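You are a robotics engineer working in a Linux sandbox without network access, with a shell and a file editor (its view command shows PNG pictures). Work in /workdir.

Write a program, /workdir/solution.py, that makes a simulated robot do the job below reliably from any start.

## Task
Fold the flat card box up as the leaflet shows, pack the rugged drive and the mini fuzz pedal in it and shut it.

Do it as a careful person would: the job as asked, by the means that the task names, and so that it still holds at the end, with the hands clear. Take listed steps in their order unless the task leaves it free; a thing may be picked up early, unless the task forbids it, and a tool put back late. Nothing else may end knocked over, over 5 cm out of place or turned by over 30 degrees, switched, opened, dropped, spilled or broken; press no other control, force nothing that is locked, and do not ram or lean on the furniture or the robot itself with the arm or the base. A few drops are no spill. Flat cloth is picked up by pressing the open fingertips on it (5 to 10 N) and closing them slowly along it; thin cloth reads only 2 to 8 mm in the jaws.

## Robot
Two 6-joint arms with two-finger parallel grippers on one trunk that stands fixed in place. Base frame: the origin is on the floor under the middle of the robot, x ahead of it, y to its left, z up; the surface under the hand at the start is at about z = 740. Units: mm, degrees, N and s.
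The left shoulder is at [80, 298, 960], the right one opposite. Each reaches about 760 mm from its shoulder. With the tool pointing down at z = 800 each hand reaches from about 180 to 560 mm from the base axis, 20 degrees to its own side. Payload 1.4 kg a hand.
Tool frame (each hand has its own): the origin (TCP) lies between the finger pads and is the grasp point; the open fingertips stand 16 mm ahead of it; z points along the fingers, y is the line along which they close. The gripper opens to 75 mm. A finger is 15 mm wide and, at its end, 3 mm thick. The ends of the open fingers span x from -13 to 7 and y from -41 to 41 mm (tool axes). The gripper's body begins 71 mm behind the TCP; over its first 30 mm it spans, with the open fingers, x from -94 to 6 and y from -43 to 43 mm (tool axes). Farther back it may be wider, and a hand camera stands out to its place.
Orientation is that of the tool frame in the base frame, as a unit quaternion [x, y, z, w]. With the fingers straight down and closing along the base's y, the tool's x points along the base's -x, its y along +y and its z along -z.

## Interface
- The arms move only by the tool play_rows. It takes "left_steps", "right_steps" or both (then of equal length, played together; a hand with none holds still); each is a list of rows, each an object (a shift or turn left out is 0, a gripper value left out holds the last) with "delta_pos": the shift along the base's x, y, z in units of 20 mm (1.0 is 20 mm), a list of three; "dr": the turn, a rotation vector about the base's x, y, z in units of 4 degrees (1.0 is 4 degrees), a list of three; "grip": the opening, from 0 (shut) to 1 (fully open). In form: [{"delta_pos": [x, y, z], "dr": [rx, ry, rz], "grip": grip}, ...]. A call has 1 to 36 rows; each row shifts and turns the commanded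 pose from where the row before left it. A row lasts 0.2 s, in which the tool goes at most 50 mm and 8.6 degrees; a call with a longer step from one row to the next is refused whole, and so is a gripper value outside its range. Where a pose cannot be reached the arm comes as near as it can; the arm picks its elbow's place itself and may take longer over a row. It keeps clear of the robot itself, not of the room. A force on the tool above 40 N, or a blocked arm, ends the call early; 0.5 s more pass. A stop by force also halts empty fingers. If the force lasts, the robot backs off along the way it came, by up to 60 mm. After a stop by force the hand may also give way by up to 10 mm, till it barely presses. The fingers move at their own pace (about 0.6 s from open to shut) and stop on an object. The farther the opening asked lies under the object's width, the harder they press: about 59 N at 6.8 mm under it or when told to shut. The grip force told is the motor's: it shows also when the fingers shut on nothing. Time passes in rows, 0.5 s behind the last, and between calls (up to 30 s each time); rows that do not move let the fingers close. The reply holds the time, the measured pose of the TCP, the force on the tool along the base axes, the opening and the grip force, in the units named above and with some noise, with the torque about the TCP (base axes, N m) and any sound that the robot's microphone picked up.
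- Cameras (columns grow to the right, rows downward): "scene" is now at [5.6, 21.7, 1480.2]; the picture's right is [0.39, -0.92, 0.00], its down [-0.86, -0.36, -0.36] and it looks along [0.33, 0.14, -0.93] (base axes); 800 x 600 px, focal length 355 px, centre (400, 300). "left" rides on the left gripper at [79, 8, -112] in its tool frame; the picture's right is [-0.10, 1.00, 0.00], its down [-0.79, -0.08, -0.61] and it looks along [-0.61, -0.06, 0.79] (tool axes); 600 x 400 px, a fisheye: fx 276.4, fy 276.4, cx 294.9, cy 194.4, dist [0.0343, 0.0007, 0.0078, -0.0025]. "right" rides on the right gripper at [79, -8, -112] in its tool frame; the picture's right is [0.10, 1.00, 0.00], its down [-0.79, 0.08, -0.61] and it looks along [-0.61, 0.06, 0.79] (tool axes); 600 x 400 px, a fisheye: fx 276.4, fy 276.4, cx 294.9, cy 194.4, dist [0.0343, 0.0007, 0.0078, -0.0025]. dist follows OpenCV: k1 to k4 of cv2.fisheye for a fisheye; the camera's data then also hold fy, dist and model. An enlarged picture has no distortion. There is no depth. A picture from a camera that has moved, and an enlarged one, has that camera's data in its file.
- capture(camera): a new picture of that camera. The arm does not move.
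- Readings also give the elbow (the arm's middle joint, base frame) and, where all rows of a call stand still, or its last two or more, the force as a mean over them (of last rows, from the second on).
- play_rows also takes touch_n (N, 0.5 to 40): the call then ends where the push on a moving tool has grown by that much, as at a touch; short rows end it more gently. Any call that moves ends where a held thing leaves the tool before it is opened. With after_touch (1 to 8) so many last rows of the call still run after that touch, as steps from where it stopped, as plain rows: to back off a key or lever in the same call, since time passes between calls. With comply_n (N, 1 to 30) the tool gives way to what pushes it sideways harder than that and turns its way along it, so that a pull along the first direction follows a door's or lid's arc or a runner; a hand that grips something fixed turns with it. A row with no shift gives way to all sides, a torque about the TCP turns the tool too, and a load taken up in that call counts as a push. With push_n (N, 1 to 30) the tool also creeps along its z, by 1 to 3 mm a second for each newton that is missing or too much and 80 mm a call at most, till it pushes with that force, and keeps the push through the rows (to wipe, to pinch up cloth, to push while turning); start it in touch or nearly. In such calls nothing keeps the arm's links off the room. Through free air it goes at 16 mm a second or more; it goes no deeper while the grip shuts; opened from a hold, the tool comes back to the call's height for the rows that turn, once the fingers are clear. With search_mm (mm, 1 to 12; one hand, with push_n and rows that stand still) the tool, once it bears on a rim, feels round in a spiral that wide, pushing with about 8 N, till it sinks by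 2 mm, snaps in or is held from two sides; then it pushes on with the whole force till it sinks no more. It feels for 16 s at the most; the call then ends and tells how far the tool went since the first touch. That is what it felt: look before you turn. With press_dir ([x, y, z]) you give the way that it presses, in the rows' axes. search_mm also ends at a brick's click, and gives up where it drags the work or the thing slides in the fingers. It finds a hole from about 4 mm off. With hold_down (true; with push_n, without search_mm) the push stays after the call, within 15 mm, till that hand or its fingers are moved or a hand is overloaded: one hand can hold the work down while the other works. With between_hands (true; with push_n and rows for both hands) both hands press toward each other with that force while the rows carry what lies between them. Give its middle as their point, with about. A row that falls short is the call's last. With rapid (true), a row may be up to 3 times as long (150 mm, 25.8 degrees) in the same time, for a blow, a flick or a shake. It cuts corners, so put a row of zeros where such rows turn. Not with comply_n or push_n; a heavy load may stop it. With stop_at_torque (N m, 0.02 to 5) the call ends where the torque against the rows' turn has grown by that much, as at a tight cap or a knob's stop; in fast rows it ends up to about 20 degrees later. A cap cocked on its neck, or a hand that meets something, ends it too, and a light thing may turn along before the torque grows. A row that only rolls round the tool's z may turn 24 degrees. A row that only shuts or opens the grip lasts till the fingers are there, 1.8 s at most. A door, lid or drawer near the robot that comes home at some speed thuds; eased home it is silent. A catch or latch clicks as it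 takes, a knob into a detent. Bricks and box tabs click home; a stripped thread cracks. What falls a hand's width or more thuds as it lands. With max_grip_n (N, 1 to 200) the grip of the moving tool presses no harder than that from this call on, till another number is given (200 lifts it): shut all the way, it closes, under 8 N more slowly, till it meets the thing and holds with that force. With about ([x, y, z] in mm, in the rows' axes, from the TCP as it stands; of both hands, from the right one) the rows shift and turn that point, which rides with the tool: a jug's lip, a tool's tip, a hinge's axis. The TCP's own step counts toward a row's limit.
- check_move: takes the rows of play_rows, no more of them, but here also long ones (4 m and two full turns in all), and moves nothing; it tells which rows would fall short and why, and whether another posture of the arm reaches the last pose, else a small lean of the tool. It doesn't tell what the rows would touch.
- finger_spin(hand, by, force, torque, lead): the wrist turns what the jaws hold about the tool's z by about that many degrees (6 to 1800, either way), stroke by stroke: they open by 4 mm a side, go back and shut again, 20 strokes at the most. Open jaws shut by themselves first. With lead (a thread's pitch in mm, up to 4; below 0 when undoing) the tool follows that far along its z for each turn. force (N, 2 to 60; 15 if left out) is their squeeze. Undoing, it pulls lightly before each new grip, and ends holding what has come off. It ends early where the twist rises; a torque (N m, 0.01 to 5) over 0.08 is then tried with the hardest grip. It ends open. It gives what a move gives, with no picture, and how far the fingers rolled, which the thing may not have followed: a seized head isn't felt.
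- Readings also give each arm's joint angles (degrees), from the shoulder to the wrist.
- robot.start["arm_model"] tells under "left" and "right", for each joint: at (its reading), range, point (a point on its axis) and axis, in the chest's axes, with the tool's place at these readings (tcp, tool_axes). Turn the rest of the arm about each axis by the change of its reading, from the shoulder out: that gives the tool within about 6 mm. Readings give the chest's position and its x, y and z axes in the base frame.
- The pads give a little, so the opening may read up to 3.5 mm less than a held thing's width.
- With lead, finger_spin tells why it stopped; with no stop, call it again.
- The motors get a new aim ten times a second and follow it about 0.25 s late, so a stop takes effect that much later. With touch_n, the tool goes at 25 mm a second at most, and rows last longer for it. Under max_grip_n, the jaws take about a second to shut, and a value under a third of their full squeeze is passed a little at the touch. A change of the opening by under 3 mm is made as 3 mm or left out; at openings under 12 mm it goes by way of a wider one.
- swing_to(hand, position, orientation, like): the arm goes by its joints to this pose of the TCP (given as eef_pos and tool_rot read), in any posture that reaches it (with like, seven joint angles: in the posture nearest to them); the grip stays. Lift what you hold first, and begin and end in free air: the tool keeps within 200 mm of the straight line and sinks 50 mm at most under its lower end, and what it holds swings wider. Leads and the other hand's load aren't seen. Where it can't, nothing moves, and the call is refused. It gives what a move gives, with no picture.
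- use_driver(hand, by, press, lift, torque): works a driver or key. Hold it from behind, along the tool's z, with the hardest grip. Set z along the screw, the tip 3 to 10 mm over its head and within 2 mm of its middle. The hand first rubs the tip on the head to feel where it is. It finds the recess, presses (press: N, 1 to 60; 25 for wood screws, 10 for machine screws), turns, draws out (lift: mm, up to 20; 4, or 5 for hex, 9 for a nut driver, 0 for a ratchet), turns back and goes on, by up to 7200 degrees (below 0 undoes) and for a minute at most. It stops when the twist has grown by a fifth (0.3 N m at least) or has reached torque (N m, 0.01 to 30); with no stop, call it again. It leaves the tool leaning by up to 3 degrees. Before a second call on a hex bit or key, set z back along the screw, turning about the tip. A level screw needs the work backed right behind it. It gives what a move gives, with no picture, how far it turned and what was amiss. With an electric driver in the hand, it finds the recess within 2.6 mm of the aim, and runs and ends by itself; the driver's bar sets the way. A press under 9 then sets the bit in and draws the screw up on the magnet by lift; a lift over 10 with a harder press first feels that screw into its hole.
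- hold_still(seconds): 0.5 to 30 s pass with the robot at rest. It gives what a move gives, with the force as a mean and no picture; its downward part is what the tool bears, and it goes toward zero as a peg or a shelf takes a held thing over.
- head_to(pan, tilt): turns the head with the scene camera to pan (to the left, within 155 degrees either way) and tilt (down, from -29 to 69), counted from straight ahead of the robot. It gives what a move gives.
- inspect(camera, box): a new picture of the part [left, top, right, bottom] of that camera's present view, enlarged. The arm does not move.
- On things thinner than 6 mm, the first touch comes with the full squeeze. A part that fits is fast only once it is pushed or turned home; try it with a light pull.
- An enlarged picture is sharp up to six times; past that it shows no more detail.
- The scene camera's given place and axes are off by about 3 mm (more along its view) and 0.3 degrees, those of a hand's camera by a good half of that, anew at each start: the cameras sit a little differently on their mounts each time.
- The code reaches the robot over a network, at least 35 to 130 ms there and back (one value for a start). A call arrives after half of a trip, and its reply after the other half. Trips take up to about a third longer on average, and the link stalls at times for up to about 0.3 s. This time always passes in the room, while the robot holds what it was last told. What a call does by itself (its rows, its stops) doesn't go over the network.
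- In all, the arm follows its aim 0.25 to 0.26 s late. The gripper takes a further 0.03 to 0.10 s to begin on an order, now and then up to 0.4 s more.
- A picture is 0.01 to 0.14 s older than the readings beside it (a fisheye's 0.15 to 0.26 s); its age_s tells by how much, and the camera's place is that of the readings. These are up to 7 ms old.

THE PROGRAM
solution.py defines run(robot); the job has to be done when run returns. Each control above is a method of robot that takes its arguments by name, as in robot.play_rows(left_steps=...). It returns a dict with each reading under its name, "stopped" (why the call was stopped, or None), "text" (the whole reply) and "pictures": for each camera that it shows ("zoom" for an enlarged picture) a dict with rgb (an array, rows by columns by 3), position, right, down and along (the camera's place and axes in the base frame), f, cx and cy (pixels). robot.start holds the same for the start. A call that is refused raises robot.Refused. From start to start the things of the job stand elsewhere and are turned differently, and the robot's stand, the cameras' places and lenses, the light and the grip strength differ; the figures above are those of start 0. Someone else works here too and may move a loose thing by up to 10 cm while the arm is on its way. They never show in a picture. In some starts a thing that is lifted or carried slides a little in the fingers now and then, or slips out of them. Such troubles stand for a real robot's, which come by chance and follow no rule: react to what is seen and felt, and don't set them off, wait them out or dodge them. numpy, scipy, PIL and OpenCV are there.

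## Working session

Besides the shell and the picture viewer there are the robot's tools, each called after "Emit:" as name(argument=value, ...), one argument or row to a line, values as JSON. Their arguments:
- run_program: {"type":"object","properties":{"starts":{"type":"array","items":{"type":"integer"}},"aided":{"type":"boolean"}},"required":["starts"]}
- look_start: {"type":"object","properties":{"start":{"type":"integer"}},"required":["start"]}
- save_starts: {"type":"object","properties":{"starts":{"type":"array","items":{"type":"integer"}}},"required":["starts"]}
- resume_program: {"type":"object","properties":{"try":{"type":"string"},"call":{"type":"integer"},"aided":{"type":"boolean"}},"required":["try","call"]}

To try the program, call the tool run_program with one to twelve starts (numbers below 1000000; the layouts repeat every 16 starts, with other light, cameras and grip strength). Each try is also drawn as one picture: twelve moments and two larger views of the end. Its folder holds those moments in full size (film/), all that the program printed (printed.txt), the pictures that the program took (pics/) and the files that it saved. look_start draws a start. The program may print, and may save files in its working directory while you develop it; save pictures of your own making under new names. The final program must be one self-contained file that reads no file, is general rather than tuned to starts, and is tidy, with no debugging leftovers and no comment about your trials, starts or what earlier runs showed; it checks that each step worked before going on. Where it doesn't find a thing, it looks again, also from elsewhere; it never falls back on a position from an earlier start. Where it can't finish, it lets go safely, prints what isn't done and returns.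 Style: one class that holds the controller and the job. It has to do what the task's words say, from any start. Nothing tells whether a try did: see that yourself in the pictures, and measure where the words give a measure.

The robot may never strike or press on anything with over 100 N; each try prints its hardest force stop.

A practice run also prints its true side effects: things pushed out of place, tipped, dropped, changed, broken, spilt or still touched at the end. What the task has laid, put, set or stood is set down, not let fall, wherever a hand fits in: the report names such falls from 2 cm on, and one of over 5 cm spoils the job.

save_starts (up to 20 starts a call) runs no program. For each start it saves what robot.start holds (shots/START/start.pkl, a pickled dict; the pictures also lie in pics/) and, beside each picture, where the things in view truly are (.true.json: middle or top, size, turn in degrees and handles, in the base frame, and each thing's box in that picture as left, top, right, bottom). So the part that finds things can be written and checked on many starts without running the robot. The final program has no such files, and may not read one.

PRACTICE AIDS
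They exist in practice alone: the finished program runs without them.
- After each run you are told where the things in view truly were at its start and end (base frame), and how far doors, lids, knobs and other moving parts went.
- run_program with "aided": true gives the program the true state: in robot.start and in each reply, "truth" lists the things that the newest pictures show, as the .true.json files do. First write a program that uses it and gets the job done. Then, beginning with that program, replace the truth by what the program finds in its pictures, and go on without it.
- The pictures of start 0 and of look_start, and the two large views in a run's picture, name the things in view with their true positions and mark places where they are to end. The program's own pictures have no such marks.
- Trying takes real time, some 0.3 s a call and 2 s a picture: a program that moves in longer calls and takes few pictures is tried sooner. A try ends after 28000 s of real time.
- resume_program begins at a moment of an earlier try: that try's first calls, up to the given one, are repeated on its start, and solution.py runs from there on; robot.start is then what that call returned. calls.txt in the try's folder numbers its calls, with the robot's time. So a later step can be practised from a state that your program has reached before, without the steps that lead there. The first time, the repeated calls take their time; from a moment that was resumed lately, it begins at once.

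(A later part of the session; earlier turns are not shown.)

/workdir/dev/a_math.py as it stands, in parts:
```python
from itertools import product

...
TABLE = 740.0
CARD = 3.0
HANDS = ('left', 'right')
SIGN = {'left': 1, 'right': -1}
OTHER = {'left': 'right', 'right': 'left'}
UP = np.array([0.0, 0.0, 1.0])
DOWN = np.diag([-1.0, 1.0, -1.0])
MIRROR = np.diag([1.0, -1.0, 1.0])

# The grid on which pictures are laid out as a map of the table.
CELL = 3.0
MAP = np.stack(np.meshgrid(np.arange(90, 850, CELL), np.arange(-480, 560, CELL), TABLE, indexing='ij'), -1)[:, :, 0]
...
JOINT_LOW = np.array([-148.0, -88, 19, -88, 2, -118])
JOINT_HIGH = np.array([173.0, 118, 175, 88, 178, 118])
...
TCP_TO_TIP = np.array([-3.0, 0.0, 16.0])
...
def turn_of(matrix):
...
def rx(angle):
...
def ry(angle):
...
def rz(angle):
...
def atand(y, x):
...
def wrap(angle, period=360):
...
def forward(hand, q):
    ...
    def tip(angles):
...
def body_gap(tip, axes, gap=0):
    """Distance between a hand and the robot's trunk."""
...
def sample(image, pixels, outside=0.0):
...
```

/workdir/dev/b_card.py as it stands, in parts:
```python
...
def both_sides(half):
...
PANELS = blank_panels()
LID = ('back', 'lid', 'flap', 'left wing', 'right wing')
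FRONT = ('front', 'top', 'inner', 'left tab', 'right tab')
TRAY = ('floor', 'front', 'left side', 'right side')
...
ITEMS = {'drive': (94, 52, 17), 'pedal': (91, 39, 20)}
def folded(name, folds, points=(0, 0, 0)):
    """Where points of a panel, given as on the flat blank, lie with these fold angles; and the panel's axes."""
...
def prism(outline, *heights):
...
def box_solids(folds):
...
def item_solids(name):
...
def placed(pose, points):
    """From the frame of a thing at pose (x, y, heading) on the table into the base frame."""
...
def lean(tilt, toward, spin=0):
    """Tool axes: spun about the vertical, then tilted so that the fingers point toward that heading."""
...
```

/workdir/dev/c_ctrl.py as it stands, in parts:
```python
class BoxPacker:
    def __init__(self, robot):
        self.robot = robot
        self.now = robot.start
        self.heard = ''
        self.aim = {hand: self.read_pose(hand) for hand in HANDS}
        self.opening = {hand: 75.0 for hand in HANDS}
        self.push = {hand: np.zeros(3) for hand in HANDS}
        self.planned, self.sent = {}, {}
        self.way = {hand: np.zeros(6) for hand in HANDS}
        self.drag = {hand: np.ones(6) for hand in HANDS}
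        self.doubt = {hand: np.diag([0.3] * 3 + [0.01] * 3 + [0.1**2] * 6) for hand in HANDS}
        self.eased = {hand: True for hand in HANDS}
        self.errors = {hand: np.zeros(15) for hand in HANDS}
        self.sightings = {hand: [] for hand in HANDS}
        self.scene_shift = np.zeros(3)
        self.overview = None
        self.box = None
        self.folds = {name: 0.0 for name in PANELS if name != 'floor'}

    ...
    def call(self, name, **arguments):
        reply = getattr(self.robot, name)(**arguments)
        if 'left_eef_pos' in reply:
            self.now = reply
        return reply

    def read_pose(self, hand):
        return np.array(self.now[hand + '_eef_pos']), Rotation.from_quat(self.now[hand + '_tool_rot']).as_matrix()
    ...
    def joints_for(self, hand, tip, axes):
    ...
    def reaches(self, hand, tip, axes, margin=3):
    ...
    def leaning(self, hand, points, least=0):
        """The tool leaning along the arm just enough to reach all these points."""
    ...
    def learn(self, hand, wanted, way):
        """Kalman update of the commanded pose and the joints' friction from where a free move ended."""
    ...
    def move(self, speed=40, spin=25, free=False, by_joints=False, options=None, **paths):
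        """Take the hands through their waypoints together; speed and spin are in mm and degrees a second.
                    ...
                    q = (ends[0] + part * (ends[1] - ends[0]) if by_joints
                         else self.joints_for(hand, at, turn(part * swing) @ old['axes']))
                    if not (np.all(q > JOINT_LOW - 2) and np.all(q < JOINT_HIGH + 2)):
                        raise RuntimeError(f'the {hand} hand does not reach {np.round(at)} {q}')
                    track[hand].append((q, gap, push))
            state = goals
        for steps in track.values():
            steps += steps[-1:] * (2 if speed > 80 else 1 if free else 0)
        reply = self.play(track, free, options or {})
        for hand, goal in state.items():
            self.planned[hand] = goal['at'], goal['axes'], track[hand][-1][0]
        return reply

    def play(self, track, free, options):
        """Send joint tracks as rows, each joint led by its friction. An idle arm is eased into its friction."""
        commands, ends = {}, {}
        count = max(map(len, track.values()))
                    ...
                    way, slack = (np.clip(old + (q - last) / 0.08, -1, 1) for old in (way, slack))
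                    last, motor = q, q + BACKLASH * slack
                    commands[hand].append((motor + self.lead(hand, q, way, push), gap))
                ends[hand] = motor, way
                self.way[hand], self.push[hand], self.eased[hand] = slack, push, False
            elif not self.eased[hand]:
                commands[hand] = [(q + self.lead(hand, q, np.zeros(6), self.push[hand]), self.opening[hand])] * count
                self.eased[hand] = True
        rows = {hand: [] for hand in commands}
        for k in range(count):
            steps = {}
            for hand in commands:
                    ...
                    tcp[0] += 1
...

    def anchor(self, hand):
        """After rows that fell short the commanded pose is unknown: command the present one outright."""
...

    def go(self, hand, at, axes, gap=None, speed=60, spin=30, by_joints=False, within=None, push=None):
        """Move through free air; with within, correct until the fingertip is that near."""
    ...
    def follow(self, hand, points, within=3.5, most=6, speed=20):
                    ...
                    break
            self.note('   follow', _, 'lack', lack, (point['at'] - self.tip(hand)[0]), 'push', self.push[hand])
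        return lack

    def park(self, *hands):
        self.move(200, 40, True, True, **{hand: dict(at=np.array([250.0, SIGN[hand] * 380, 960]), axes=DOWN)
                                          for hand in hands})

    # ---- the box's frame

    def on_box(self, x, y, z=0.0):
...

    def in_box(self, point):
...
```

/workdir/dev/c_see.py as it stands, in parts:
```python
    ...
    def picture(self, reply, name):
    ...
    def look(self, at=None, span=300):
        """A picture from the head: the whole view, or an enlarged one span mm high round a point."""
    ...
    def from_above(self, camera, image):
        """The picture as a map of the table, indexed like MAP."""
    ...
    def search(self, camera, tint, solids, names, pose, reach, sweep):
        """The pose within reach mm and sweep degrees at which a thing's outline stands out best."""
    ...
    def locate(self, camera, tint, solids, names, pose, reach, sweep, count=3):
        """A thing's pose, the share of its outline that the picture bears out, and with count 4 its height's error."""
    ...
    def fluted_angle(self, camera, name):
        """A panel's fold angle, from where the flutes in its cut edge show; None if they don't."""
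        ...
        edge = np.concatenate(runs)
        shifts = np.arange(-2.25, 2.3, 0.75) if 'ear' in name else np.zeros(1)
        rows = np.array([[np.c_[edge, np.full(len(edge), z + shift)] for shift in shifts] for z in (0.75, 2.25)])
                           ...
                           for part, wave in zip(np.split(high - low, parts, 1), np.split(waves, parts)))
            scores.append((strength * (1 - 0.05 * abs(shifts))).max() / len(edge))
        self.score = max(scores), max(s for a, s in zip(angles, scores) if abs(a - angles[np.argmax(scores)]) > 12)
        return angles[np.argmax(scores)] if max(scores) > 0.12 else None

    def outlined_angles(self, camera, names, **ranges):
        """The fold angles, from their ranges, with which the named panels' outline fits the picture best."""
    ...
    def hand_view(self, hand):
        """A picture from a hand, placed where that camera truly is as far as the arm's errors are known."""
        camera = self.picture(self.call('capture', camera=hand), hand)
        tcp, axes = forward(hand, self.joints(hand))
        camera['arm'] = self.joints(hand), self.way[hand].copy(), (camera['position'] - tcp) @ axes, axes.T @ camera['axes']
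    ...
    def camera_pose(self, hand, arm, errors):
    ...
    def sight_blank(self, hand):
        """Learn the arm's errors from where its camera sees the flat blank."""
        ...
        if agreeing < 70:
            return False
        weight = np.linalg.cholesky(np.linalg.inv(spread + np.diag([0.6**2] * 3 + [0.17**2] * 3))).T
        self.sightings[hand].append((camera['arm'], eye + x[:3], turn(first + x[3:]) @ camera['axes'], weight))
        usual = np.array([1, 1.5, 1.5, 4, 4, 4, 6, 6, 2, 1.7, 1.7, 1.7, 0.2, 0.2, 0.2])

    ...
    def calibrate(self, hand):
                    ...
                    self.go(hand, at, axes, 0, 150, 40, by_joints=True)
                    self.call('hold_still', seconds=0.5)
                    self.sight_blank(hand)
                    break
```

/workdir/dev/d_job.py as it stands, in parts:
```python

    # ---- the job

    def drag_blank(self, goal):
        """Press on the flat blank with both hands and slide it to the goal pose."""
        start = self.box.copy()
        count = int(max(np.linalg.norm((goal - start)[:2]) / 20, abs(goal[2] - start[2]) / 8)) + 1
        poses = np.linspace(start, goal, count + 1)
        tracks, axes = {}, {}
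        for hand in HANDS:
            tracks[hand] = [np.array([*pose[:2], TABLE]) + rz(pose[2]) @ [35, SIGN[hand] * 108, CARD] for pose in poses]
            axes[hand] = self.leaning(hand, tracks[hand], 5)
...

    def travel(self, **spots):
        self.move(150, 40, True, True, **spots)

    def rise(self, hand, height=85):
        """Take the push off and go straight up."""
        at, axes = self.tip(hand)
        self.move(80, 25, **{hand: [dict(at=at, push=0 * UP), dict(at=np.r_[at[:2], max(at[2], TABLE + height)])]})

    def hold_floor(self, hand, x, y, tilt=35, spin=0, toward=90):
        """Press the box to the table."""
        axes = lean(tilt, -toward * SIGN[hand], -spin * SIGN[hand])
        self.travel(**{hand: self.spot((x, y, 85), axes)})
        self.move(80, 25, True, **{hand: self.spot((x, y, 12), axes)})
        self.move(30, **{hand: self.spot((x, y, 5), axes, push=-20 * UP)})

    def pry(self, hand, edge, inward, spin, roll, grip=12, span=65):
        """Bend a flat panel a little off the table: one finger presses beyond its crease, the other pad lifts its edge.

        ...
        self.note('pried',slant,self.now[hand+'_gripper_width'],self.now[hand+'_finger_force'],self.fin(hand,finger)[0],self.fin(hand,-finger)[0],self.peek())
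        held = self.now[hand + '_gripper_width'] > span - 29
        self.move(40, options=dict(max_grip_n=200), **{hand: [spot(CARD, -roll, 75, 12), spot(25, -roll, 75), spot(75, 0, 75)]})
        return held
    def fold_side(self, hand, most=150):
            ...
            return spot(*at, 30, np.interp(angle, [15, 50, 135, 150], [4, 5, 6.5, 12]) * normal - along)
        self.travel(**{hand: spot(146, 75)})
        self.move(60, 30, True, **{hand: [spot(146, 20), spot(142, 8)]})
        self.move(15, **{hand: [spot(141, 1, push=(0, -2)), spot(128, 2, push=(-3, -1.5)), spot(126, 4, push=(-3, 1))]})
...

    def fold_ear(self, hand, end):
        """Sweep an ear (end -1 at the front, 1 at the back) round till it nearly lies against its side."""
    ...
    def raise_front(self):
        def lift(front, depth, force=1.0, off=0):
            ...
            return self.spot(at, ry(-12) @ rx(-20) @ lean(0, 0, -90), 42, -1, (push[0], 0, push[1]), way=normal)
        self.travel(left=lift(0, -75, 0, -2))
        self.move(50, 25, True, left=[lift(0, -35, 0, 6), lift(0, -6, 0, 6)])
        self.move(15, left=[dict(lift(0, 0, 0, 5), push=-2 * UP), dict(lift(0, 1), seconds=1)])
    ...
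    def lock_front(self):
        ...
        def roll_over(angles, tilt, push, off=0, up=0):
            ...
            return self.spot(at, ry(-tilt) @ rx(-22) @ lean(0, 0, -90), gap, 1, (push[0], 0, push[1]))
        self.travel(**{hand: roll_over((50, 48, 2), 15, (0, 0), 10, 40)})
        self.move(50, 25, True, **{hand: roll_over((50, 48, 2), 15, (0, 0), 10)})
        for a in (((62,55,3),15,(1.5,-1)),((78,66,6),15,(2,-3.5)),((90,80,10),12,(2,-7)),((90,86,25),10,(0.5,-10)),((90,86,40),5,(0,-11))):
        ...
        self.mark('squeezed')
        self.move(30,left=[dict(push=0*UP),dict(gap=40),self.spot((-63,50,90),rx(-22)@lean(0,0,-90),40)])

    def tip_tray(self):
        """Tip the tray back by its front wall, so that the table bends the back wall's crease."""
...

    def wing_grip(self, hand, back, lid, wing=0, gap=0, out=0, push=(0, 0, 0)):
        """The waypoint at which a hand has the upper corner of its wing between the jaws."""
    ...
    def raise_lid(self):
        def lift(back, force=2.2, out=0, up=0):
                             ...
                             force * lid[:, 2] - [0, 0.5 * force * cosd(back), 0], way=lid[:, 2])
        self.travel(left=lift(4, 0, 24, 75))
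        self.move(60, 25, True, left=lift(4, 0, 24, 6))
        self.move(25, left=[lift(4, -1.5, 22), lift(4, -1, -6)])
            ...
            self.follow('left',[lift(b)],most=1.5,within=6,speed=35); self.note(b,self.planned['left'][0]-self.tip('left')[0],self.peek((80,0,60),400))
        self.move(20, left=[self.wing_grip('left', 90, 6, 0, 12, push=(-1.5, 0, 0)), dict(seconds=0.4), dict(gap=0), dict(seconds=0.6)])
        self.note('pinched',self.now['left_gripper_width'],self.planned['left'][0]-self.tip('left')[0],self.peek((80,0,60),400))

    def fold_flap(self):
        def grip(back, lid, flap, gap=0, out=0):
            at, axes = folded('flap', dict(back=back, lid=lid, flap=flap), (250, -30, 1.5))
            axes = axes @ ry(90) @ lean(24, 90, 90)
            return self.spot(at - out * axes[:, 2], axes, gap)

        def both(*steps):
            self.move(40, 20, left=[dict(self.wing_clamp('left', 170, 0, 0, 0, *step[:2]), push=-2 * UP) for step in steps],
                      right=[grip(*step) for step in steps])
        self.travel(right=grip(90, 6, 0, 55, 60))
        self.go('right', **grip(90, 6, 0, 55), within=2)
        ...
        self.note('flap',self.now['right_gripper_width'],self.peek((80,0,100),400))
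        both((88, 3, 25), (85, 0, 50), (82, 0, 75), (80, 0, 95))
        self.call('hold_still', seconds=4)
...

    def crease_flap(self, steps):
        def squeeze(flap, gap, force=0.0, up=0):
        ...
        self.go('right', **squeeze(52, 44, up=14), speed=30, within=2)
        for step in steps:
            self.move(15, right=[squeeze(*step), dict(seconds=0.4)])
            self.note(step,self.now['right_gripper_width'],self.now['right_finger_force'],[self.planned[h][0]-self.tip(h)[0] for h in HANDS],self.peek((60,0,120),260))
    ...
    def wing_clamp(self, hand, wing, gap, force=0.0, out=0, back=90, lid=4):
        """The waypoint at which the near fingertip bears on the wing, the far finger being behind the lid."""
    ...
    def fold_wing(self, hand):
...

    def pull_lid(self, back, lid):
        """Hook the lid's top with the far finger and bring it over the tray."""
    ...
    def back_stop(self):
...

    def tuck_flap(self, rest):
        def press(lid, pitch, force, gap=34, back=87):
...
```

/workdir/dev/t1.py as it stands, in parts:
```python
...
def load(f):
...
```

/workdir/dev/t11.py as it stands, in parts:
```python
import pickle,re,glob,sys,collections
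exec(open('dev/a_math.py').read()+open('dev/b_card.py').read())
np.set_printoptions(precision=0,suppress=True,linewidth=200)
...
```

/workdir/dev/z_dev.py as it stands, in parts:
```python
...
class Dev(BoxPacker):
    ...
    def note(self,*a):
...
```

```bash
cd /workdir && python3 - <<'E'
s=open('dev/c_ctrl.py').read()
s=s.replace("        self.heard = ''\n","        self.clicks = 0\n")
s=s.replace("self.planned, self.sent = {}, {}","self.planned, self.commanded, self.sent = {}, {}, {}")
s=s.replace("""        self.overview = None
        self.box = None
""","""        self.overview = self.box = self.bench = self.room = self.edge = None
        self.items = {}
""")
s=s.replace("""            self.now = reply
        return reply
""","""            self.now = reply
        self.clicks += reply['text'].count('click')
        return reply
""",1)
i=s.index("        rows = {hand: [] for hand in commands}\n"); j=s.index("    def anchor(")
s=s[:i]+'''        self.commanded.update({hand: commands[hand][-1] for hand in commands})
        if self.send(commands, options) and free:
            for hand in ends:
                self.learn(hand, *ends[hand])

    def rows_for(self, commands):
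        """The rows that take the commanded poses through these joint angles, and which command each row serves."""
        rows, served = {hand: [] for hand in commands}, []
        for k, together in enumerate(zip(*commands.values())):
            steps = {}
            for hand, (q, gap) in zip(commands, together):
                tcp, axes = forward(hand, np.clip(q, JOINT_LOW + 0.5, JOINT_HIGH - 0.5))
                while body_gap(tcp + axes @ TCP_TO_TIP, axes, max(gap, self.opening[hand])) < 5:
                    tcp[0] += 1
                steps[hand] = tcp - self.aim[hand][0], turn_of(axes @ self.aim[hand][1].T), gap
                self.aim[hand] = tcp, axes
            parts = 1 + int(max(max(np.linalg.norm(shift) / 49, np.linalg.norm(swing) / 8.5)
                                for shift, swing, _ in steps.values()))
            for hand, (shift, swing, gap) in steps.items():
                row = dict(delta_pos=(shift / parts / 20).tolist(), dr=(swing / parts / 4).tolist())
                if gap != self.sent.get(hand):
                    row['grip'] = float(np.clip(gap / 75, 0, 1))
                    self.opening[hand] = self.sent[hand] = gap
                rows[hand] += [row] * parts
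            served += [k] * parts
        return rows, served

    def send(self, commands, options):
        """Play joint commands; tells whether all went as commanded."""
        rows, served = self.rows_for(commands)
        whole = True
        for first in range(0, len(served), 36):
            reply = self.call('play_rows', **{hand + '_steps': rows[hand][first:first + 36] for hand in rows}, **options)
            if reply['stopped']:
                for hand in HANDS:
                    self.aim[hand], self.eased[hand] = self.read_pose(hand), False
                    self.doubt[hand] += np.diag([30.0] * 3 + [1.0] * 3 + [0] * 6)
                self.sent = {}
                if 'left the tool' not in reply['stopped']:
                    raise RuntimeError(reply['stopped'])
                # Card that gives way in the jaws also counts as a lost thing; callers check their grip themselves.
                row = re.search(r'row (\\d+)', reply['stopped'])
                done = served[min(first + (int(row[1]) if row else 36), len(served)) - 1]
                self.send({hand: commands.get(hand, [self.commanded[hand]] * (served[-1] + 1))[done:] for hand in HANDS},
                          options)
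                return False
            for hand in rows:
                self.doubt[hand] += np.diag([0.15] * 3 + [0.001] * 3 + [0] * 6)
                if hand + ' hand out of reach' in reply['text']:
                    self.anchor(hand)
                    whole = False
        return whole

'''+s[j:]
s=s.replace("""        reply = self.play(track, free, options or {})
        for hand, goal in state.items():
            self.planned[hand] = goal['at'], goal['axes'], track[hand][-1][0]
        return reply
""","""        try:
            self.play(track, free, options or {})
        except RuntimeError:
            self.push.update({hand: np.zeros(3) for hand in paths})
            raise
        for hand, goal in state.items():
            self.planned[hand] = goal['at'], goal['axes'], track[hand][-1][0]
""")
s=s.replace("""            self.note('   follow', _, 'lack', lack, (point['at'] - self.tip(hand)[0]), 'push', self.push[hand])
        return lack
""","")
s=s.replace("""    def park(self, *hands):
""",'''    def travel(self, **spots):
        self.move(150, 40, True, True, **spots)

    def rise(self, hand, height=85):
        """Take the push off and go straight up, drawing in as far as the arm's reach needs."""
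        at, axes = self.tip(hand)
        above = np.r_[at[:2], max(at[2], TABLE + height)]
        for _ in range(20):
            if not self.joints_for(hand, above, axes)[2] > 24:
                above -= rz(self.bearing(hand, at)) @ [5, 0, 0]
        self.move(80, 25, **{hand: [dict(at=at, axes=axes, push=0 * UP), dict(at=above)]})

    def width(self, hand):
        return self.now[hand + '_gripper_width']

    def park(self, *hands):
''')
s=s.replace("dict(at=np.array([250.0, SIGN[hand] * 380, 960]), axes=DOWN)\n                                          for hand in hands})","dict(at=PARKED[hand], axes=DOWN) for hand in hands})")
s=s.replace("""    # ---- the box's frame
""",'''    def withdraw(self, height=110):
        """Let go, rise clear and take both hands out of the head's view."""
        busy = [hand for hand in HANDS if np.linalg.norm(self.tip(hand)[0] - PARKED[hand]) > 60]
        for hand in sorted(busy, key=lambda name: -self.push[name][2]):
            if self.width(hand) > 1 and self.now[hand + '_finger_force'] > 5:
                self.move(**{hand: [dict(gap=min(self.width(hand) + 35, 75)), dict(seconds=0.4)]})
            self.rise(hand, height)
            self.park(hand)

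    # ---- the box's frame
''')
open('dev/c_ctrl.py','w').write(s)
s=open('dev/a_math.py').read()
s=s.replace("from itertools","import re\nfrom itertools").replace("MIRROR = np.diag([1.0, -1.0, 1.0])\n","MIRROR = np.diag([1.0, -1.0, 1.0])\nPARKED = {hand: np.array([250.0, s * 380, 960]) for hand, s in SIGN.items()}\n")
s+='''def on_map(points):
    """Where points of the base frame lie in a map of the table, as column and row."""
    return (np.asarray(points)[..., 1::-1] - MAP[0, 0, 1::-1]) / CELL


def covered(polygons, margin=0):
    """The map of what lies within margin mm of these convex polygons."""
    mask = np.ones(MAP.shape[:2], np.uint8)
    for corners in polygons:
        cv2.fillConvexPoly(mask, cv2.convexHull(np.int32(np.rint(on_map(corners)))), 0)
    return distances(mask) <= margin


def distances(free):
    return CELL * cv2.distanceTransform(np.uint8(free), cv2.DIST_L2, 5)


'''
open('dev/a_math.py','w').write(s)

s=open('dev/c_see.py').read()
s=s.replace("np.arange(-2.25, 2.3, 0.75)","np.arange(-3.75, 3.8, 0.75)").replace("> 0.12 else","> 0.17 else").replace("0.05 * abs(shifts)","0.03 * abs(shifts)")
i=s.index("        usual = np.array([1, 1.5")
s=s[:i].replace("            return False\n","            return\n")+'''        self.fit_errors(hand)

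    def fit_errors(self, hand):
        usual = np.array([1, 1.5, 1.5, 4, 4, 4, 6, 6, 2, 1.7, 1.7, 1.7, 0.2, 0.2, 0.2])

        def misfit(errors):
            parts = [errors / usual]
            for arm, position, axes, weight in self.sightings[hand]:
                at, model_axes = self.camera_pose(hand, arm, errors)
                parts.append(weight @ np.r_[position - at, turn_of(axes @ model_axes.T)])
            return np.concatenate(parts)
        self.errors[hand] = least_squares(misfit, self.errors[hand], loss='soft_l1', f_scale=2).x

    def calibrate(self, hand, views):
        """Sight the flat blank from several postures; sightings count only if the blank lay still meanwhile."""
        s, known = SIGN[hand], len(self.sightings[hand])
        for _ in range(3):
            before = self.box
            for x, y, z, tilt, roll, spin in views:
                at = placed(self.bench, [x, s * y, z])
                for more in range(0, 51 - tilt, 10):
                    axes = rz(self.bearing(hand, at)) @ ry(-tilt - more) @ rx(s * roll) @ rz(s * spin) @ DOWN
                    if self.reaches(hand, at, axes, 8):
                        self.travel(**{hand: dict(at=at, axes=axes, gap=0)})
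                        self.sight_blank(hand)
                        break
            self.park(hand)
            self.find_box(PANELS)
            if abs(self.box - before).max() < 3 and len(self.sightings[hand]) > known + len(views) / 2:
                return
            del self.sightings[hand][known:]
            self.fit_errors(hand)
        raise RuntimeError(f'the {hand} hand does not see the blank')

    # ---- finding things

    def find_blank(self):
        solids = box_solids({})
        for pan, tilt in ((10, 62), (30, 55), (-15, 55)):
            self.call('head_to', pan=pan, tilt=tilt)
            self.box = self.search(self.look(), 'card', solids, PANELS, np.array([430.0, 100, 0]), 450, 180)
            self.box, share, height = self.locate(self.look(self.on_box(50, 0), 560), 'card', solids, PANELS, self.box,
                                                  30, 6, 4)
            if share > 0.45:
                self.scene_shift[2] -= height
                return
        raise RuntimeError('the flat box is not to be seen')

    def find_box(self, names, middle=(50, 0, 0), span=430):
        """Find the box again by the named panels, whose fold angles are certain; gives the picture."""
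        solids = box_solids(self.folds)
        for _ in range(3):
            camera = self.look(self.on_box(*middle), span)
            pose, share, _ = self.locate(camera, 'card', solids, names, self.box, 50, 21)
            self.note('box', pose, share)
            if share > 0.45:
                self.box = pose
                return camera
            self.box = self.search(self.look(self.on_box(*middle), 800), 'card', solids, names, self.box, 160, 60)
        raise RuntimeError('the box is not to be seen')

    def find_item(self, name):
        """Look for an item with the head, then with the hands from over the table."""
        solids = item_solids(name)
        near, reach = (self.items[name], 200) if name in self.items else (np.array([440.0, 0, 0]), 350)
        for reach in (reach, 450):
            pose = self.search(self.look(), name, solids, solids, near, reach, 90)
            if self.sight_item(name, self.look(placed(pose, [0, 0, 0]), 260), pose, 30):
                return
        for hand, x in product(HANDS[::-1], (300, 430)):
            at = np.array([x, 60 + SIGN[hand] * 230, TABLE + 200])
            self.travel(**{hand: dict(at=at, axes=self.leaning(hand, [at]), gap=75)})
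            found = self.sight_item(name, self.hand_view(hand), np.r_[at[:2], 0], 250)
            self.park(hand)
            if found:
                return
        raise RuntimeError(f'the {name} is not to be seen')

    def sight_item(self, name, camera, pose, reach):
        solids = item_solids(name)
        pose = self.search(camera, name, solids, solids, pose, reach, 90)
        pose, share, _ = self.locate(camera, name, solids, solids, pose, 20, 9)
        self.note('item', name, pose, share)
        if share > 0.5:
            self.items[name] = pose
        return share > 0.5

    def item_area(self, name):
        return placed(self.items[name], item_solids(name)[name])

    def map_table(self):
        """Find the table's near edge and how much room there is at each place between the things that stay."""
        camera = self.look(np.array([430.0, 40, TABLE]), 800)
        card, pedal, light = (self.from_above(camera, camera[tint]) for tint in ('card', 'pedal', 'light'))
        blank = [placed(self.box, corners) for corners in box_solids({}).values()]
        loose = covered(blank, 12) | covered(map(self.item_area, ITEMS), 33)
        beside = covered(blank, 40) & ~loose
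        slopes = np.gradient(np.log(light + 20))
        steps = np.median(slopes[0][:, abs(MAP[0, :, 1] - 50) < 300], axis=1)
        self.edge = MAP[np.where(MAP[:, 0, 0] < self.box[0], steps, 0).argmax(), 0, 0]
        odd = (np.hypot(card - np.median(card[beside]), pedal - np.median(pedal[beside])) > 0.2) | (np.hypot(*slopes) > 0.09)
        odd = cv2.morphologyEx(np.uint8(odd & ~loose & (MAP[..., 0] > self.edge + 10)), cv2.MORPH_OPEN, np.ones((2, 2)))
        self.room = distances(odd == 0)

    def choose_bench(self):
        """The pose for the work: near where both hands reach best, and clear of other things."""
        corners = np.concatenate([*box_solids({}).values(), ELBOW_ROOM])

        def cost(pose):
            room = sample(self.room, on_map(placed(pose, corners)))
            return np.linalg.norm(pose - BENCH) + 3 * np.maximum(12 - room, 0).sum()
        self.bench = min((BENCH + [x, y, 0] for x in range(-16, 1, 4) for y in range(0, 21, 5)), key=cost)
'''
s=s.replace("""        camera = self.picture(self.call('capture', camera=hand), hand)
""","""        self.call('hold_still', seconds=0.5)
        camera = self.picture(self.call('capture', camera=hand), hand)
""")
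open('dev/c_see.py','w').write(s)
s=open('dev/b_card.py').read()
s+='''BENCH = np.array([386.0, 72, 0])
ELBOW_ROOM = prism(both_sides([(125, 150), (45, 195), (0, 195), (-45, 195), (-125, 150)]), 0)
# Postures from which a hand sights the blank: place over the bench, then tilt, roll and spin of the tool.
VIEWS = ((0, 70, 130, 20, 0, 0), (20, 70, 80, 25, -25, 80), (40, 20, 70, 40, 0, 0), (0, 0, 80, 30, 15, -80),
         (-20, 90, 60, 10, -20, 30), (40, 60, 70, 20, 20, -30), (-50, 40, 70, 10, -15, -40), (60, 60, 70, 30, 10, 60))


'''
open('dev/b_card.py','w').write(s)
E
cat > dev/c_take.py <<'E'

    # ---- the two items

    def grasp(self, pose, pitch, up=0.0, gap=0):
        """The waypoint for holding an item that lies at this pose."""
        return dict(at=placed(pose, [pitch / 8, 0, 5 + up]), axes=lean(pitch, pose[2], pose[2]), gap=gap)

    def can_grasp(self, hand, pose, pitch):
        return all(self.reaches(hand, point['at'], point['axes'], 4) and body_gap(point['at'], point['axes'], 75) > 8
                   for point in (self.grasp(pose, pitch, up) for up in (0, 62)))

    def grasps(self, name):
        """The ways to take an item, as cost, hand, pose and pitch; the gripper's bulge must miss other things."""
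        for hand, flip in product(HANDS, (0, 180)):
            pose = self.items[name] + [0, 0, flip]
            room = sample(self.room, on_map(placed(pose, list(product((35, 65), (-50, 0, 50), [0]))))).min()
            for pitch in range(-4, 41, 4):
                if self.can_grasp(hand, pose, pitch):
                    across = SIGN[hand] * (self.bench[1] - pose[1]) > 0
                    yield abs(pitch - 12) + 4 * max(12 - room, 0) + 15 * across, hand, pose, pitch

    def route(self, start, goal):
        """A place to pass on the way, so that a low load stays over open table."""
        def cost(via):
            way = np.r_[np.linspace(start, via, 15), np.linspace(via, goal, 15)]
            return np.maximum(55 - sample(self.room, on_map(way)), 0).sum()
        middle = (start + goal) / 2
        return min((middle + part * (goal - start) * [1, -1, 0] for part in (0, 0.25, -0.25, 0.5, -0.5)), key=cost)

    def carry(self, name, hand, start, pitch, way, height, floor=0):
        """Take an item along the way's poses and set it down at the last; tells whether it got there."""
        def facing(pose):
            bearing = self.bearing(hand, pose)
            return np.r_[pose[:2], bearing + wrap(pose[2] - bearing)]

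        def held():
            return abs(self.width(hand) - ITEMS[name][1] - 1) < 4

        def set_down(pose, level):
            self.go(hand, **self.grasp(pose, pitch, level + 8), speed=40, within=2)
            self.move(20, **{hand: [self.grasp(pose, pitch, level - 1), dict(seconds=0.4),
                                    dict(gap=ITEMS[name][1] + 14), dict(seconds=0.6)]})
            self.rise(hand, 65)
        self.travel(**{hand: self.grasp(start, pitch, 62, 75)})
        seen = self.sight_item(name, self.hand_view(hand), start, 130)
        change = self.items[name] - start
        change[2] = wrap(change[2], 180)
        if not seen or abs(change).max() > 12:
            return False
        start = facing(start + change)
        self.go(hand, **self.grasp(start, pitch, 32, 75), within=3)
        self.move(40, 25, True, **{hand: self.grasp(start, pitch, 0, 75)})
        self.move(**{hand: [self.grasp(start, pitch), dict(seconds=0.6)]})
        if not held():
            return False
        try:
            self.move(100, 35, True, True, **{hand: [self.grasp(pose, pitch, height) for pose in (start, *way)]})
            if held():
                self.go(hand, **self.grasp(way[-1], pitch, height - 4), within=3)
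        except RuntimeError:
            self.travel(**{hand: self.grasp(start, pitch, height)})
            set_down(start, 0)
            raise
        if not held():
            return False
        set_down(way[-1], floor)
        self.items[name] = way[-1]
        return True

    def draw_nearer(self, name):
        """Slide an item that lies too far for a grasp toward the robot, with the fingertips on its middle."""
        at = placed(self.items[name], [0, 0, ITEMS[name][2] + 2])
        hand = 'left' if at[1] > 0 else 'right'
        shift = max((rz(heading) @ [-70, 0, 0] for heading in (0, 25, -25, 50, -50)),
                    key=lambda step: min(sample(self.room, on_map([at + step]))[0], 60))
        axes = self.leaning(hand, [at, at + 50 * UP, at + shift], 10)
        if axes is None:
            raise RuntimeError(f'the {name} is out of reach')
        self.travel(**{hand: dict(at=at + 50 * UP, axes=axes, gap=0)})
        self.go(hand, at + 8 * UP, axes, within=4)
        pull = 3.5 * shift / 70 - 6 * UP
        self.move(30, **{hand: [dict(at=at, push=-6 * UP), dict(push=pull), dict(at=at + shift), dict(push=-2 * UP)]})

    def blank_way(self):
        """The poses through which the blank slides to the bench."""
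        change = self.bench - self.box
        return np.linspace(self.box, self.bench, int(max(np.linalg.norm(change[:2]) / 20, abs(change[2]) / 8)) + 2)

    def work_area(self):
        hull = np.concatenate(list(box_solids({}).values()))
        return covered([placed(self.bench, ELBOW_ROOM)] + [placed(pose, hull) for pose in self.blank_way()[1:]], 8)

    def in_the_way(self, name):
        return bool((covered([self.item_area(name)]) & self.work_area()).any())

    def set_aside(self, name):
        """Move an item to the best free place beside the work area."""
        taken = self.work_area() | covered([self.item_area(other) for other in ITEMS if other != name], 8) | covered(
            [placed(self.box, corners) for corners in box_solids({}).values()])
        room = np.minimum(self.room, distances(~taken) + 8)
        grasps, places = sorted(self.grasps(name), key=lambda grasp: grasp[0]), []
        for hand, swing in product({grasp[1] for grasp in grasps}, (0, -30, 30, -60, 60)):
            for x, y, _ in MAP[::4, ::4][(room[::4, ::4] > 45) & (MAP[::4, ::4, 0] > self.edge + 40)]:
                pose = np.array([x, y, self.bearing(hand, (x, y)) + swing])
                if SIGN[hand] * (y - self.bench[1]) > 0 and np.hypot(x - 60, abs(y) - 300) < 480:
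                    least = sample(room, on_map(placed(pose, [[-25, 0, 0], [25, 0, 0]]))).min()
                    places.append((3 * max(58 - least, 0) + np.linalg.norm(pose[:2] - self.items[name][:2]) / 20
                                   + abs(swing) / 10, hand, pose))
        plans = []
        for hand in HANDS:
            for cost, _, goal in sorted((place for place in places if place[1] == hand), key=lambda place: place[0])[:150]:
                if self.can_grasp(hand, goal, 12):
                    plans += [(cost + grasp[0], *grasp[1:], goal) for grasp in grasps
                              if grasp[1] == hand and grasp[0] < 50 and self.can_grasp(hand, goal, grasp[3])][:1]
        if not plans:
            self.draw_nearer(name)
            return
        _, hand, start, pitch, goal = min(plans, key=lambda plan: plan[0])
        self.note('aside', name, _, hand, start, pitch, goal)
        bearing = self.bearing(hand, start)
        start[2] = bearing + wrap(start[2] - bearing)
        self.carry(name, hand, start, pitch, [self.route(start, goal), goal], 42)

    def is_packed(self, name):
        return bool((abs(self.in_box(self.item_area(name))[:, :2] - [5, 0]) < [57, 76]).all())

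    def pack(self, name):
        goal = np.r_[self.on_box(5, {'drive': 31, 'pedal': -38}[name])[:2], self.box[2]]
        plans = [grasp for grasp in self.grasps(name) if grasp[0] < 60 and self.can_grasp(grasp[1], goal, grasp[3])]
        if not plans:
            self.draw_nearer(name)
            return
        _, hand, start, pitch = min(plans, key=lambda plan: plan[0])
        self.note('pack', name, _, hand, start, pitch)
        beside = np.r_[self.on_box(-15, SIGN[hand] * 150)[:2], self.box[2]]
        if self.carry(name, hand, start, pitch, [beside, goal], 54, CARD):
            self.move(80, **{hand: self.grasp(beside, pitch, 70, 75)})
E
python3 - <<'E'
import re
s=open('/workdir/dev/d_job.py').read()
def cut(s,a,b):
    i=s.index('    def '+a+'('); j=s.index('    def '+b+'(') if b else len(s); return s[:i],s[i:j],s[j:]
a,_,b=cut(s,'travel','hold_floor'); s=a+b
a,_,b=cut(s,'carry','pull_lid'); s=a+b
s=s.replace("# ---- the job","# ---- the tray")
s=s.replace('''    def drag_blank(self, goal):
        """Press on the flat blank with both hands and slide it to the goal pose."""
        start = self.box.copy()
        count = int(max(np.linalg.norm((goal - start)[:2]) / 20, abs(goal[2] - start[2]) / 8)) + 1
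        poses = np.linspace(start, goal, count + 1)
''','''    def drag_blank(self):
        """Press on the flat blank with both hands and slide it to the bench."""
''').replace("[np.array([*pose[:2], TABLE]) + rz(pose[2]) @ [35, SIGN[hand] * 108, CARD] for pose in poses]","[placed(pose, [35, SIGN[hand] * 108, CARD]) for pose in self.blank_way()]")
# inline notes go; Dev traces moves instead
s=re.sub(r"; self\.note\(.*","",s); s=re.sub(r"\n +self\.(note|mark)\(.*","",s)
s=s.replace("""        held = self.now[hand + '_gripper_width'] > span - 29
""","""        held = self.width(hand) > span - 29
""")
s=s.replace("""        self.move(30,left=[dict(push=0*UP),dict(gap=40),self.spot((-63,50,90),rx(-22)@lean(0,0,-90),40)])
""","""        for tilt in (6, 12, 16):
            if self.clicks < 2:
                self.move(10, 8, options=dict(max_grip_n=15), left=[rock(tilt), dict(seconds=0.8)])
        self.move(10, 8, options=dict(max_grip_n=200), left=[rock(0), dict(seconds=0.4)])
        self.move(30, left=[dict(push=0 * UP), dict(gap=40)])
""").replace("""        self.travel(**{hand: roll_over((50, 48, 2), 15, (0, 0), 10, 40)})
""","""
        def rock(tilt):
            return self.spot((-63.5 + tilt / 4, 50, 14), ry(tilt) @ rx(-22) @ lean(0, 0, -90), push=-5 * UP)
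        self.clicks = 0
        self.hold_floor('right', 15, -30, 30, 55)
        self.travel(**{hand: roll_over((50, 48, 2), 15, (0, 0), 10, 40)})
""")
s=s.replace("""        self.travel(left=lift(0, -75, 0, -2))
""","""        self.hold_floor('right', 15, -30, 30, 55)
        self.travel(left=lift(0, -75, 0, -2))
""")
s=s.replace("""        self.travel(**{hand: spot(146, 75)})
""","""        self.hold_floor(OTHER[hand], 0, -20 * s)
        self.travel(**{hand: spot(146, 75)})
""")
s=s.replace("    def fold_ear(",'''    def nudge_side(self, hand):
        """Push a side that has sagged upright again."""
        s = SIGN[hand]

        def spot(y, z, force=0):
            return self.spot((0, s * y, z), lean(15, -90 * s), push=(0, -s * force, 0))
        self.hold_floor(OTHER[hand], -8, -22 * s, 33, 15)
        self.travel(**{hand: spot(125, 80)})
        self.move(60, 25, True, **{hand: spot(125, 30)})
        self.move(20, **{hand: [spot(96, 30, 3), dict(seconds=2), spot(115, 30)]})

    def fold_ear(''')
a,_,b=cut(s,'tip_tray','wing_grip')
s=a+'''    def shift_tray(self, tip=False):
        """Slide the tray onto the bench by its front wall; with tip, tip it back so that the table bends the back wall."""
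        def spot(angle=0, up=0, gap=0, force=0):
            crease = np.array([66.6, 0, 1.5])
            return self.spot(crease + ry(angle) @ ([-63.3, 30, 12 + up] - crease), ry(angle) @ lean(10, -90, -90), gap,
                             push=-force * UP)
        self.travel(left=spot(0, 70, 40))
        self.go('left', **spot(0, 0, 40), within=2)
        self.move(left=[spot(), dict(seconds=0.6)])
        self.box = self.bench.copy()
        self.go('left', **spot(0, 1), speed=30, spin=15, within=2)
        if tip:
            self.move(25, 15, left=[spot(8, force=5), spot(20, force=6), spot(32, force=6), dict(seconds=2),
                                    spot(20, force=4), spot(8, force=1)])
        self.move(25, 15, left=[spot(force=1), spot(gap=40), dict(seconds=0.4)])

    # ---- the lid

'''+b
s=s.replace("""        self.travel(left=lift(4, 0, 24, 75))
""","""        self.hold_floor('right', -12, -30, 35, 45, 45)
        self.travel(left=lift(4, 0, 24, 75))
""").replace("""dict(seconds=0.4), dict(gap=0), dict(seconds=0.6)])
""","""dict(seconds=0.4), dict(gap=0), dict(seconds=0.6)])
        self.check_grip('left', 1, 4.5, 'the left wing')
        self.move(left=dict(push=np.array([-1.5, 0, -3])))
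        self.rise('right')
        self.travel(right=[self.spot((-10, -130, 180), lean(35, 90, 70), 50), self.wing_grip('right', 90, 4, 0, 50, 70)])
        self.go('right', **self.wing_grip('right', 90, 4, 0, 50), within=2)
        self.move(right=[self.wing_grip('right', 90, 4), dict(seconds=0.6)])
        self.check_grip('right', 1, 4.5, 'the right wing')

    def check_grip(self, hand, least, most, what):
        if not least < self.width(hand) < most:
            raise RuntimeError(f'no grip on {what}')
""")
s=s.replace("def crease_flap(self, steps):","def crease_flap(self):").replace("        for step in steps:\n            self.move(15, right=[squeeze","        for step in ((55, 44, 0.5), (75, 42, 2.5), (95, 38, 4), (115, 32, 4.5), (130, 24, 4.5), (150, 16, 3)):\n            self.move(15, right=[squeeze")
s=s.replace("""        both((88, 3, 25)""","""        self.check_grip('right', 1, 4.5, 'the flap')
        both((88, 3, 25)""")
s=s.replace("    def pull_lid(",'''    def release_wing(self, hand, back=90, lid=4):
        self.move(30, **{hand: [self.wing_clamp(hand, *step, back, lid)
                                for step in ((170, 0, 0, 0), (150, 30, 0, 0), (110, 50, 0, 0), (90, 50, 0, 30))]})

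    def fold_lid_parts(self):
        self.raise_lid()
        self.fold_wing('right')
        self.fold_wing('left')
        self.release_wing('right')
        self.travel(right=self.spot((50, -130, 230), lean(30, 90, 85), 42))
        self.fold_flap()
        self.crease_flap()
        self.park('right')
        self.release_wing('left', 80, 0)
        self.park('left')

    def pull_lid(''')
a,_,b=cut(s,'tuck_flap',None)
s=a+'''    def tuck_flap(self, rest=73):
        def press(lid, pitch, force, gap=34, back=87):
            return self.spot(folded('lid', dict(back=back, lid=lid), (211, 4, 0))[0], ry(-pitch) @ lean(43, -90, -90), gap, 1, -force * UP)

        def cage(lid, flap, force):
            folds = dict(back=86, lid=lid, flap=flap)
            near, far = folded('flap', folds, (255, 4, 0))[0], folded('lid', folds, (211, 4, 0))[0]
            way = folded('lid', folds, (109.6, 4, 12))[0] - near
            return self.spot(near, ry(-atand(*(far - near)[::-2])) @ lean(43, -90, -90), np.linalg.norm(far - near), -1,
                             force * way / np.linalg.norm(way) - 0.3 * UP)
        self.move(15, left=[press(62, rest / 2 - 38, 0.8, gap, 90) for gap in (75, 40)])
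        for step in ((64, rest, 0.3), (62, rest + 5, 2), (62, 90, 3), (64, 100, 3.5), (68, 104, 3.7), (76, 104, 3.7), (84, 100, 3.2), (86, 95, 1.5)):
            self.move(15, left=[cage(*step), dict(seconds=0.4)])
        for step in ((86, 22, 1.5), (88, 10, 3), (93, 0, 6)):
            self.move(15, left=[press(*step), dict(seconds=1)])

    def shut_lid(self):
        self.pull_lid(self.folds['back'], self.folds['lid'])
        self.back_stop()
        self.tuck_flap()
        self.rise('left')
        self.move(40, right=[dict(push=0 * UP), dict(at=self.on_box(115, 38, 20)), dict(at=self.on_box(115, -100, 90))])
'''
open('/workdir/dev/d_job.py','w').write(s)
E
cat > dev/e_run.py <<'E'

    # ---- the job

    def attempt(self, what, act, check, tries=3):
        """Repeat a step until a look with the hands clear shows it done."""
        self.step = what
        for _ in range(tries):
            try:
                act()
            except RuntimeError as trouble:
                print(f'{what}: {trouble}')
            self.withdraw()
            if check():
                return
        raise RuntimeError('it did not work')

    def prepare(self):
        def clear_of(name):
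            self.find_box(PANELS)
            self.find_item(name)
            return not self.in_the_way(name)

        def on_bench():
            self.box = self.search(self.look(), 'card', box_solids({}), PANELS, self.bench, 300, 90)
            self.find_box(PANELS)
            return bool(np.all(abs(self.box - self.bench) < [10, 10, 4.5]))
        self.park(*HANDS)
        self.find_blank()
        for name in ITEMS:
            self.find_item(name)
        self.map_table()
        self.choose_bench()
        for hand in HANDS:
            self.calibrate(hand, VIEWS[:4])
        for name in sorted(ITEMS, key=lambda item: self.items[item][0]):
            if self.in_the_way(name):
                self.attempt(f'moving the {name} aside', lambda: self.set_aside(name), lambda: clear_of(name), 6)
        self.attempt('sliding the blank within reach', self.drag_blank, on_bench, 4)
        for hand in HANDS:
            self.calibrate(hand, VIEWS[2:])

    def see_sides(self):
        camera = self.find_box(LID + FRONT)
        for part, hand in product((' side', ' front ear', ' back ear'), HANDS):
            self.folds[hand + part] = self.fluted_angle(camera, hand + part) or 0

    def raise_side(self, hand):
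        def act():
            if self.folds[hand + ' side'] > 62:
                self.nudge_side(hand)
                return
            if self.folds[hand + ' side'] < 15:
                lifted = self.pry(hand, (0, SIGN[hand] * 135), -90 * SIGN[hand], 0, 18)
                self.withdraw()
                self.find_box(LID + FRONT)
                if not lifted:
                    return
            self.fold_side(hand)

        def check():
            self.see_sides()
            return self.folds[hand + ' side'] > 80
        self.attempt(f'folding the {hand} side up', act, check, 4)

    def turn_ears_in(self, hand):
        ears = ((1, hand + ' back ear'), (-1, hand + ' front ear'))[::SIGN[hand]]

        def act():
            self.hold_floor(OTHER[hand], -8, -22 * SIGN[hand], 33, 15)
            for end, name in ears:
                if self.folds[name] < 70:
                    self.fold_ear(hand, end)

        def check():
            self.see_sides()
            return all(self.folds[name] >= 70 for _, name in ears)
        self.attempt(f'turning the {hand} ears in', act, check)

    def build_front(self):
        def act():
            if self.on_box(-157.7, 10)[0] > self.edge - 25:
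                lifted = self.pry('left', (-157.7, 10), 0, -90, 34, 13)
                self.withdraw()
                self.find_box(LID)
                if not lifted:
                    return
            self.raise_front()

        def raised():
            self.folds.update(self.outlined_angles(self.find_box(LID), FRONT, front=range(0, 91, 5), top=range(0, 81, 8)))
            return self.folds['front'] > 30

        def locked():
            self.folds.update(front=89, top=85, inner=95)
            self.see_sides()
            return self.clicks > 0
        self.attempt('folding the front wall up', act, raised)
        self.attempt('locking the front wall', self.lock_front, locked)

    def see_lid(self):
        camera = self.find_box(TRAY, (50, 0, 50), 380)
        self.folds.update(self.outlined_angles(camera, LID, back=range(0, 91, 5), lid=range(0, 96, 5)))
        for hand in HANDS:
            self.folds[hand + ' wing'] = self.fluted_angle(camera, hand + ' wing') or 0
        return camera

    def work(self):
        self.prepare()
        for hand in HANDS:
            self.raise_side(hand)
        for hand in HANDS[::-1]:
            self.turn_ears_in(hand)
        for hand in HANDS:
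            if self.folds[hand + ' side'] <= 80:
                self.raise_side(hand)
        self.build_front()
        self.attempt('bending the back wall', lambda: self.shift_tray(True), self.see_lid)
        self.folds.update({'flap': 73, 'left wing': 100, 'right wing': 100, 'back': 46, 'lid': 5})
        self.attempt('folding the wings and the flap in', self.fold_lid_parts, self.see_lid)
        self.attempt('setting the tray straight', self.shift_tray, self.see_lid)
        for name in ITEMS:
            def packed():
                self.see_lid()
                self.find_item(name)
                return self.is_packed(name)
            self.find_item(name)
            self.attempt(f'packing the {name}', lambda: self.pack(name), packed, 5)
        self.attempt('shutting the lid', self.shut_lid, self.see_lid)
E
sed -i "s/        self.items = {}/        self.items = {}\n        self.step = 'finding the things'/" dev/c_ctrl.py; cat dev/dry.py; python3 -c "
import json;T=json.load(open('/workdir/shots/8/pics/000_scene.true.json'));T=T if isinstance(T,list) else T['things']
print([(t['name'],t.get('centre'),t.get('size')) for t in T if 'card box' not in t['name']])"
```

```text
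# dry.py : helper for offline reach / clearance questions
import glob,os,numpy as np
os.chdir('/tmp')
src=''.join(open(f).read() for f in sorted(glob.glob('/workdir/dev/[a-z]_*.py')))
STATE='';VERBOSE=False
exec(src)
class R: start={h+k:v for h in HANDS for k,v in (('_eef_pos',[300,SIGN[h]*300,1000]),('_tool_rot',[0,1,0,0]))}
d=BoxPacker(R); d.box=np.array([390,75,0.])
def Q(h,w): return d.joints_for(h,w['at'],w['axes'])
def ok(h,w): return d.reaches(h,w['at'],w['axes'])
def pair(l,r): return ok('left',l),ok('right',r),clearance(Q('left',l),Q('right',r)) if np.isfinite([Q('left',l),Q('right',r)]).all() else None
[('rugged drive', [450.0, 7.0, 749.0], [54.0, 96.0, 18.0]), ('mini fuzz pedal', [310.0, -26.0, 756.0], [40.0, 92.0, 33.0]), ('caddy', [314.0, -450.0, 766.0], [228.0, 276.0, 52.0]), ('head cleaner bottle', [445.0, -285.0, 780.0], [30.0, 30.0, 80.0]), ('cleaner bottle cap', [191.0, -270.0, 748.0], [21.0, 21.0, 17.0]), ('duster', [336.0, -194.0, 756.0], None), ('swab tube', [450.0, -165.0, 780.0], [25.0, 25.0, 80.0])]
```

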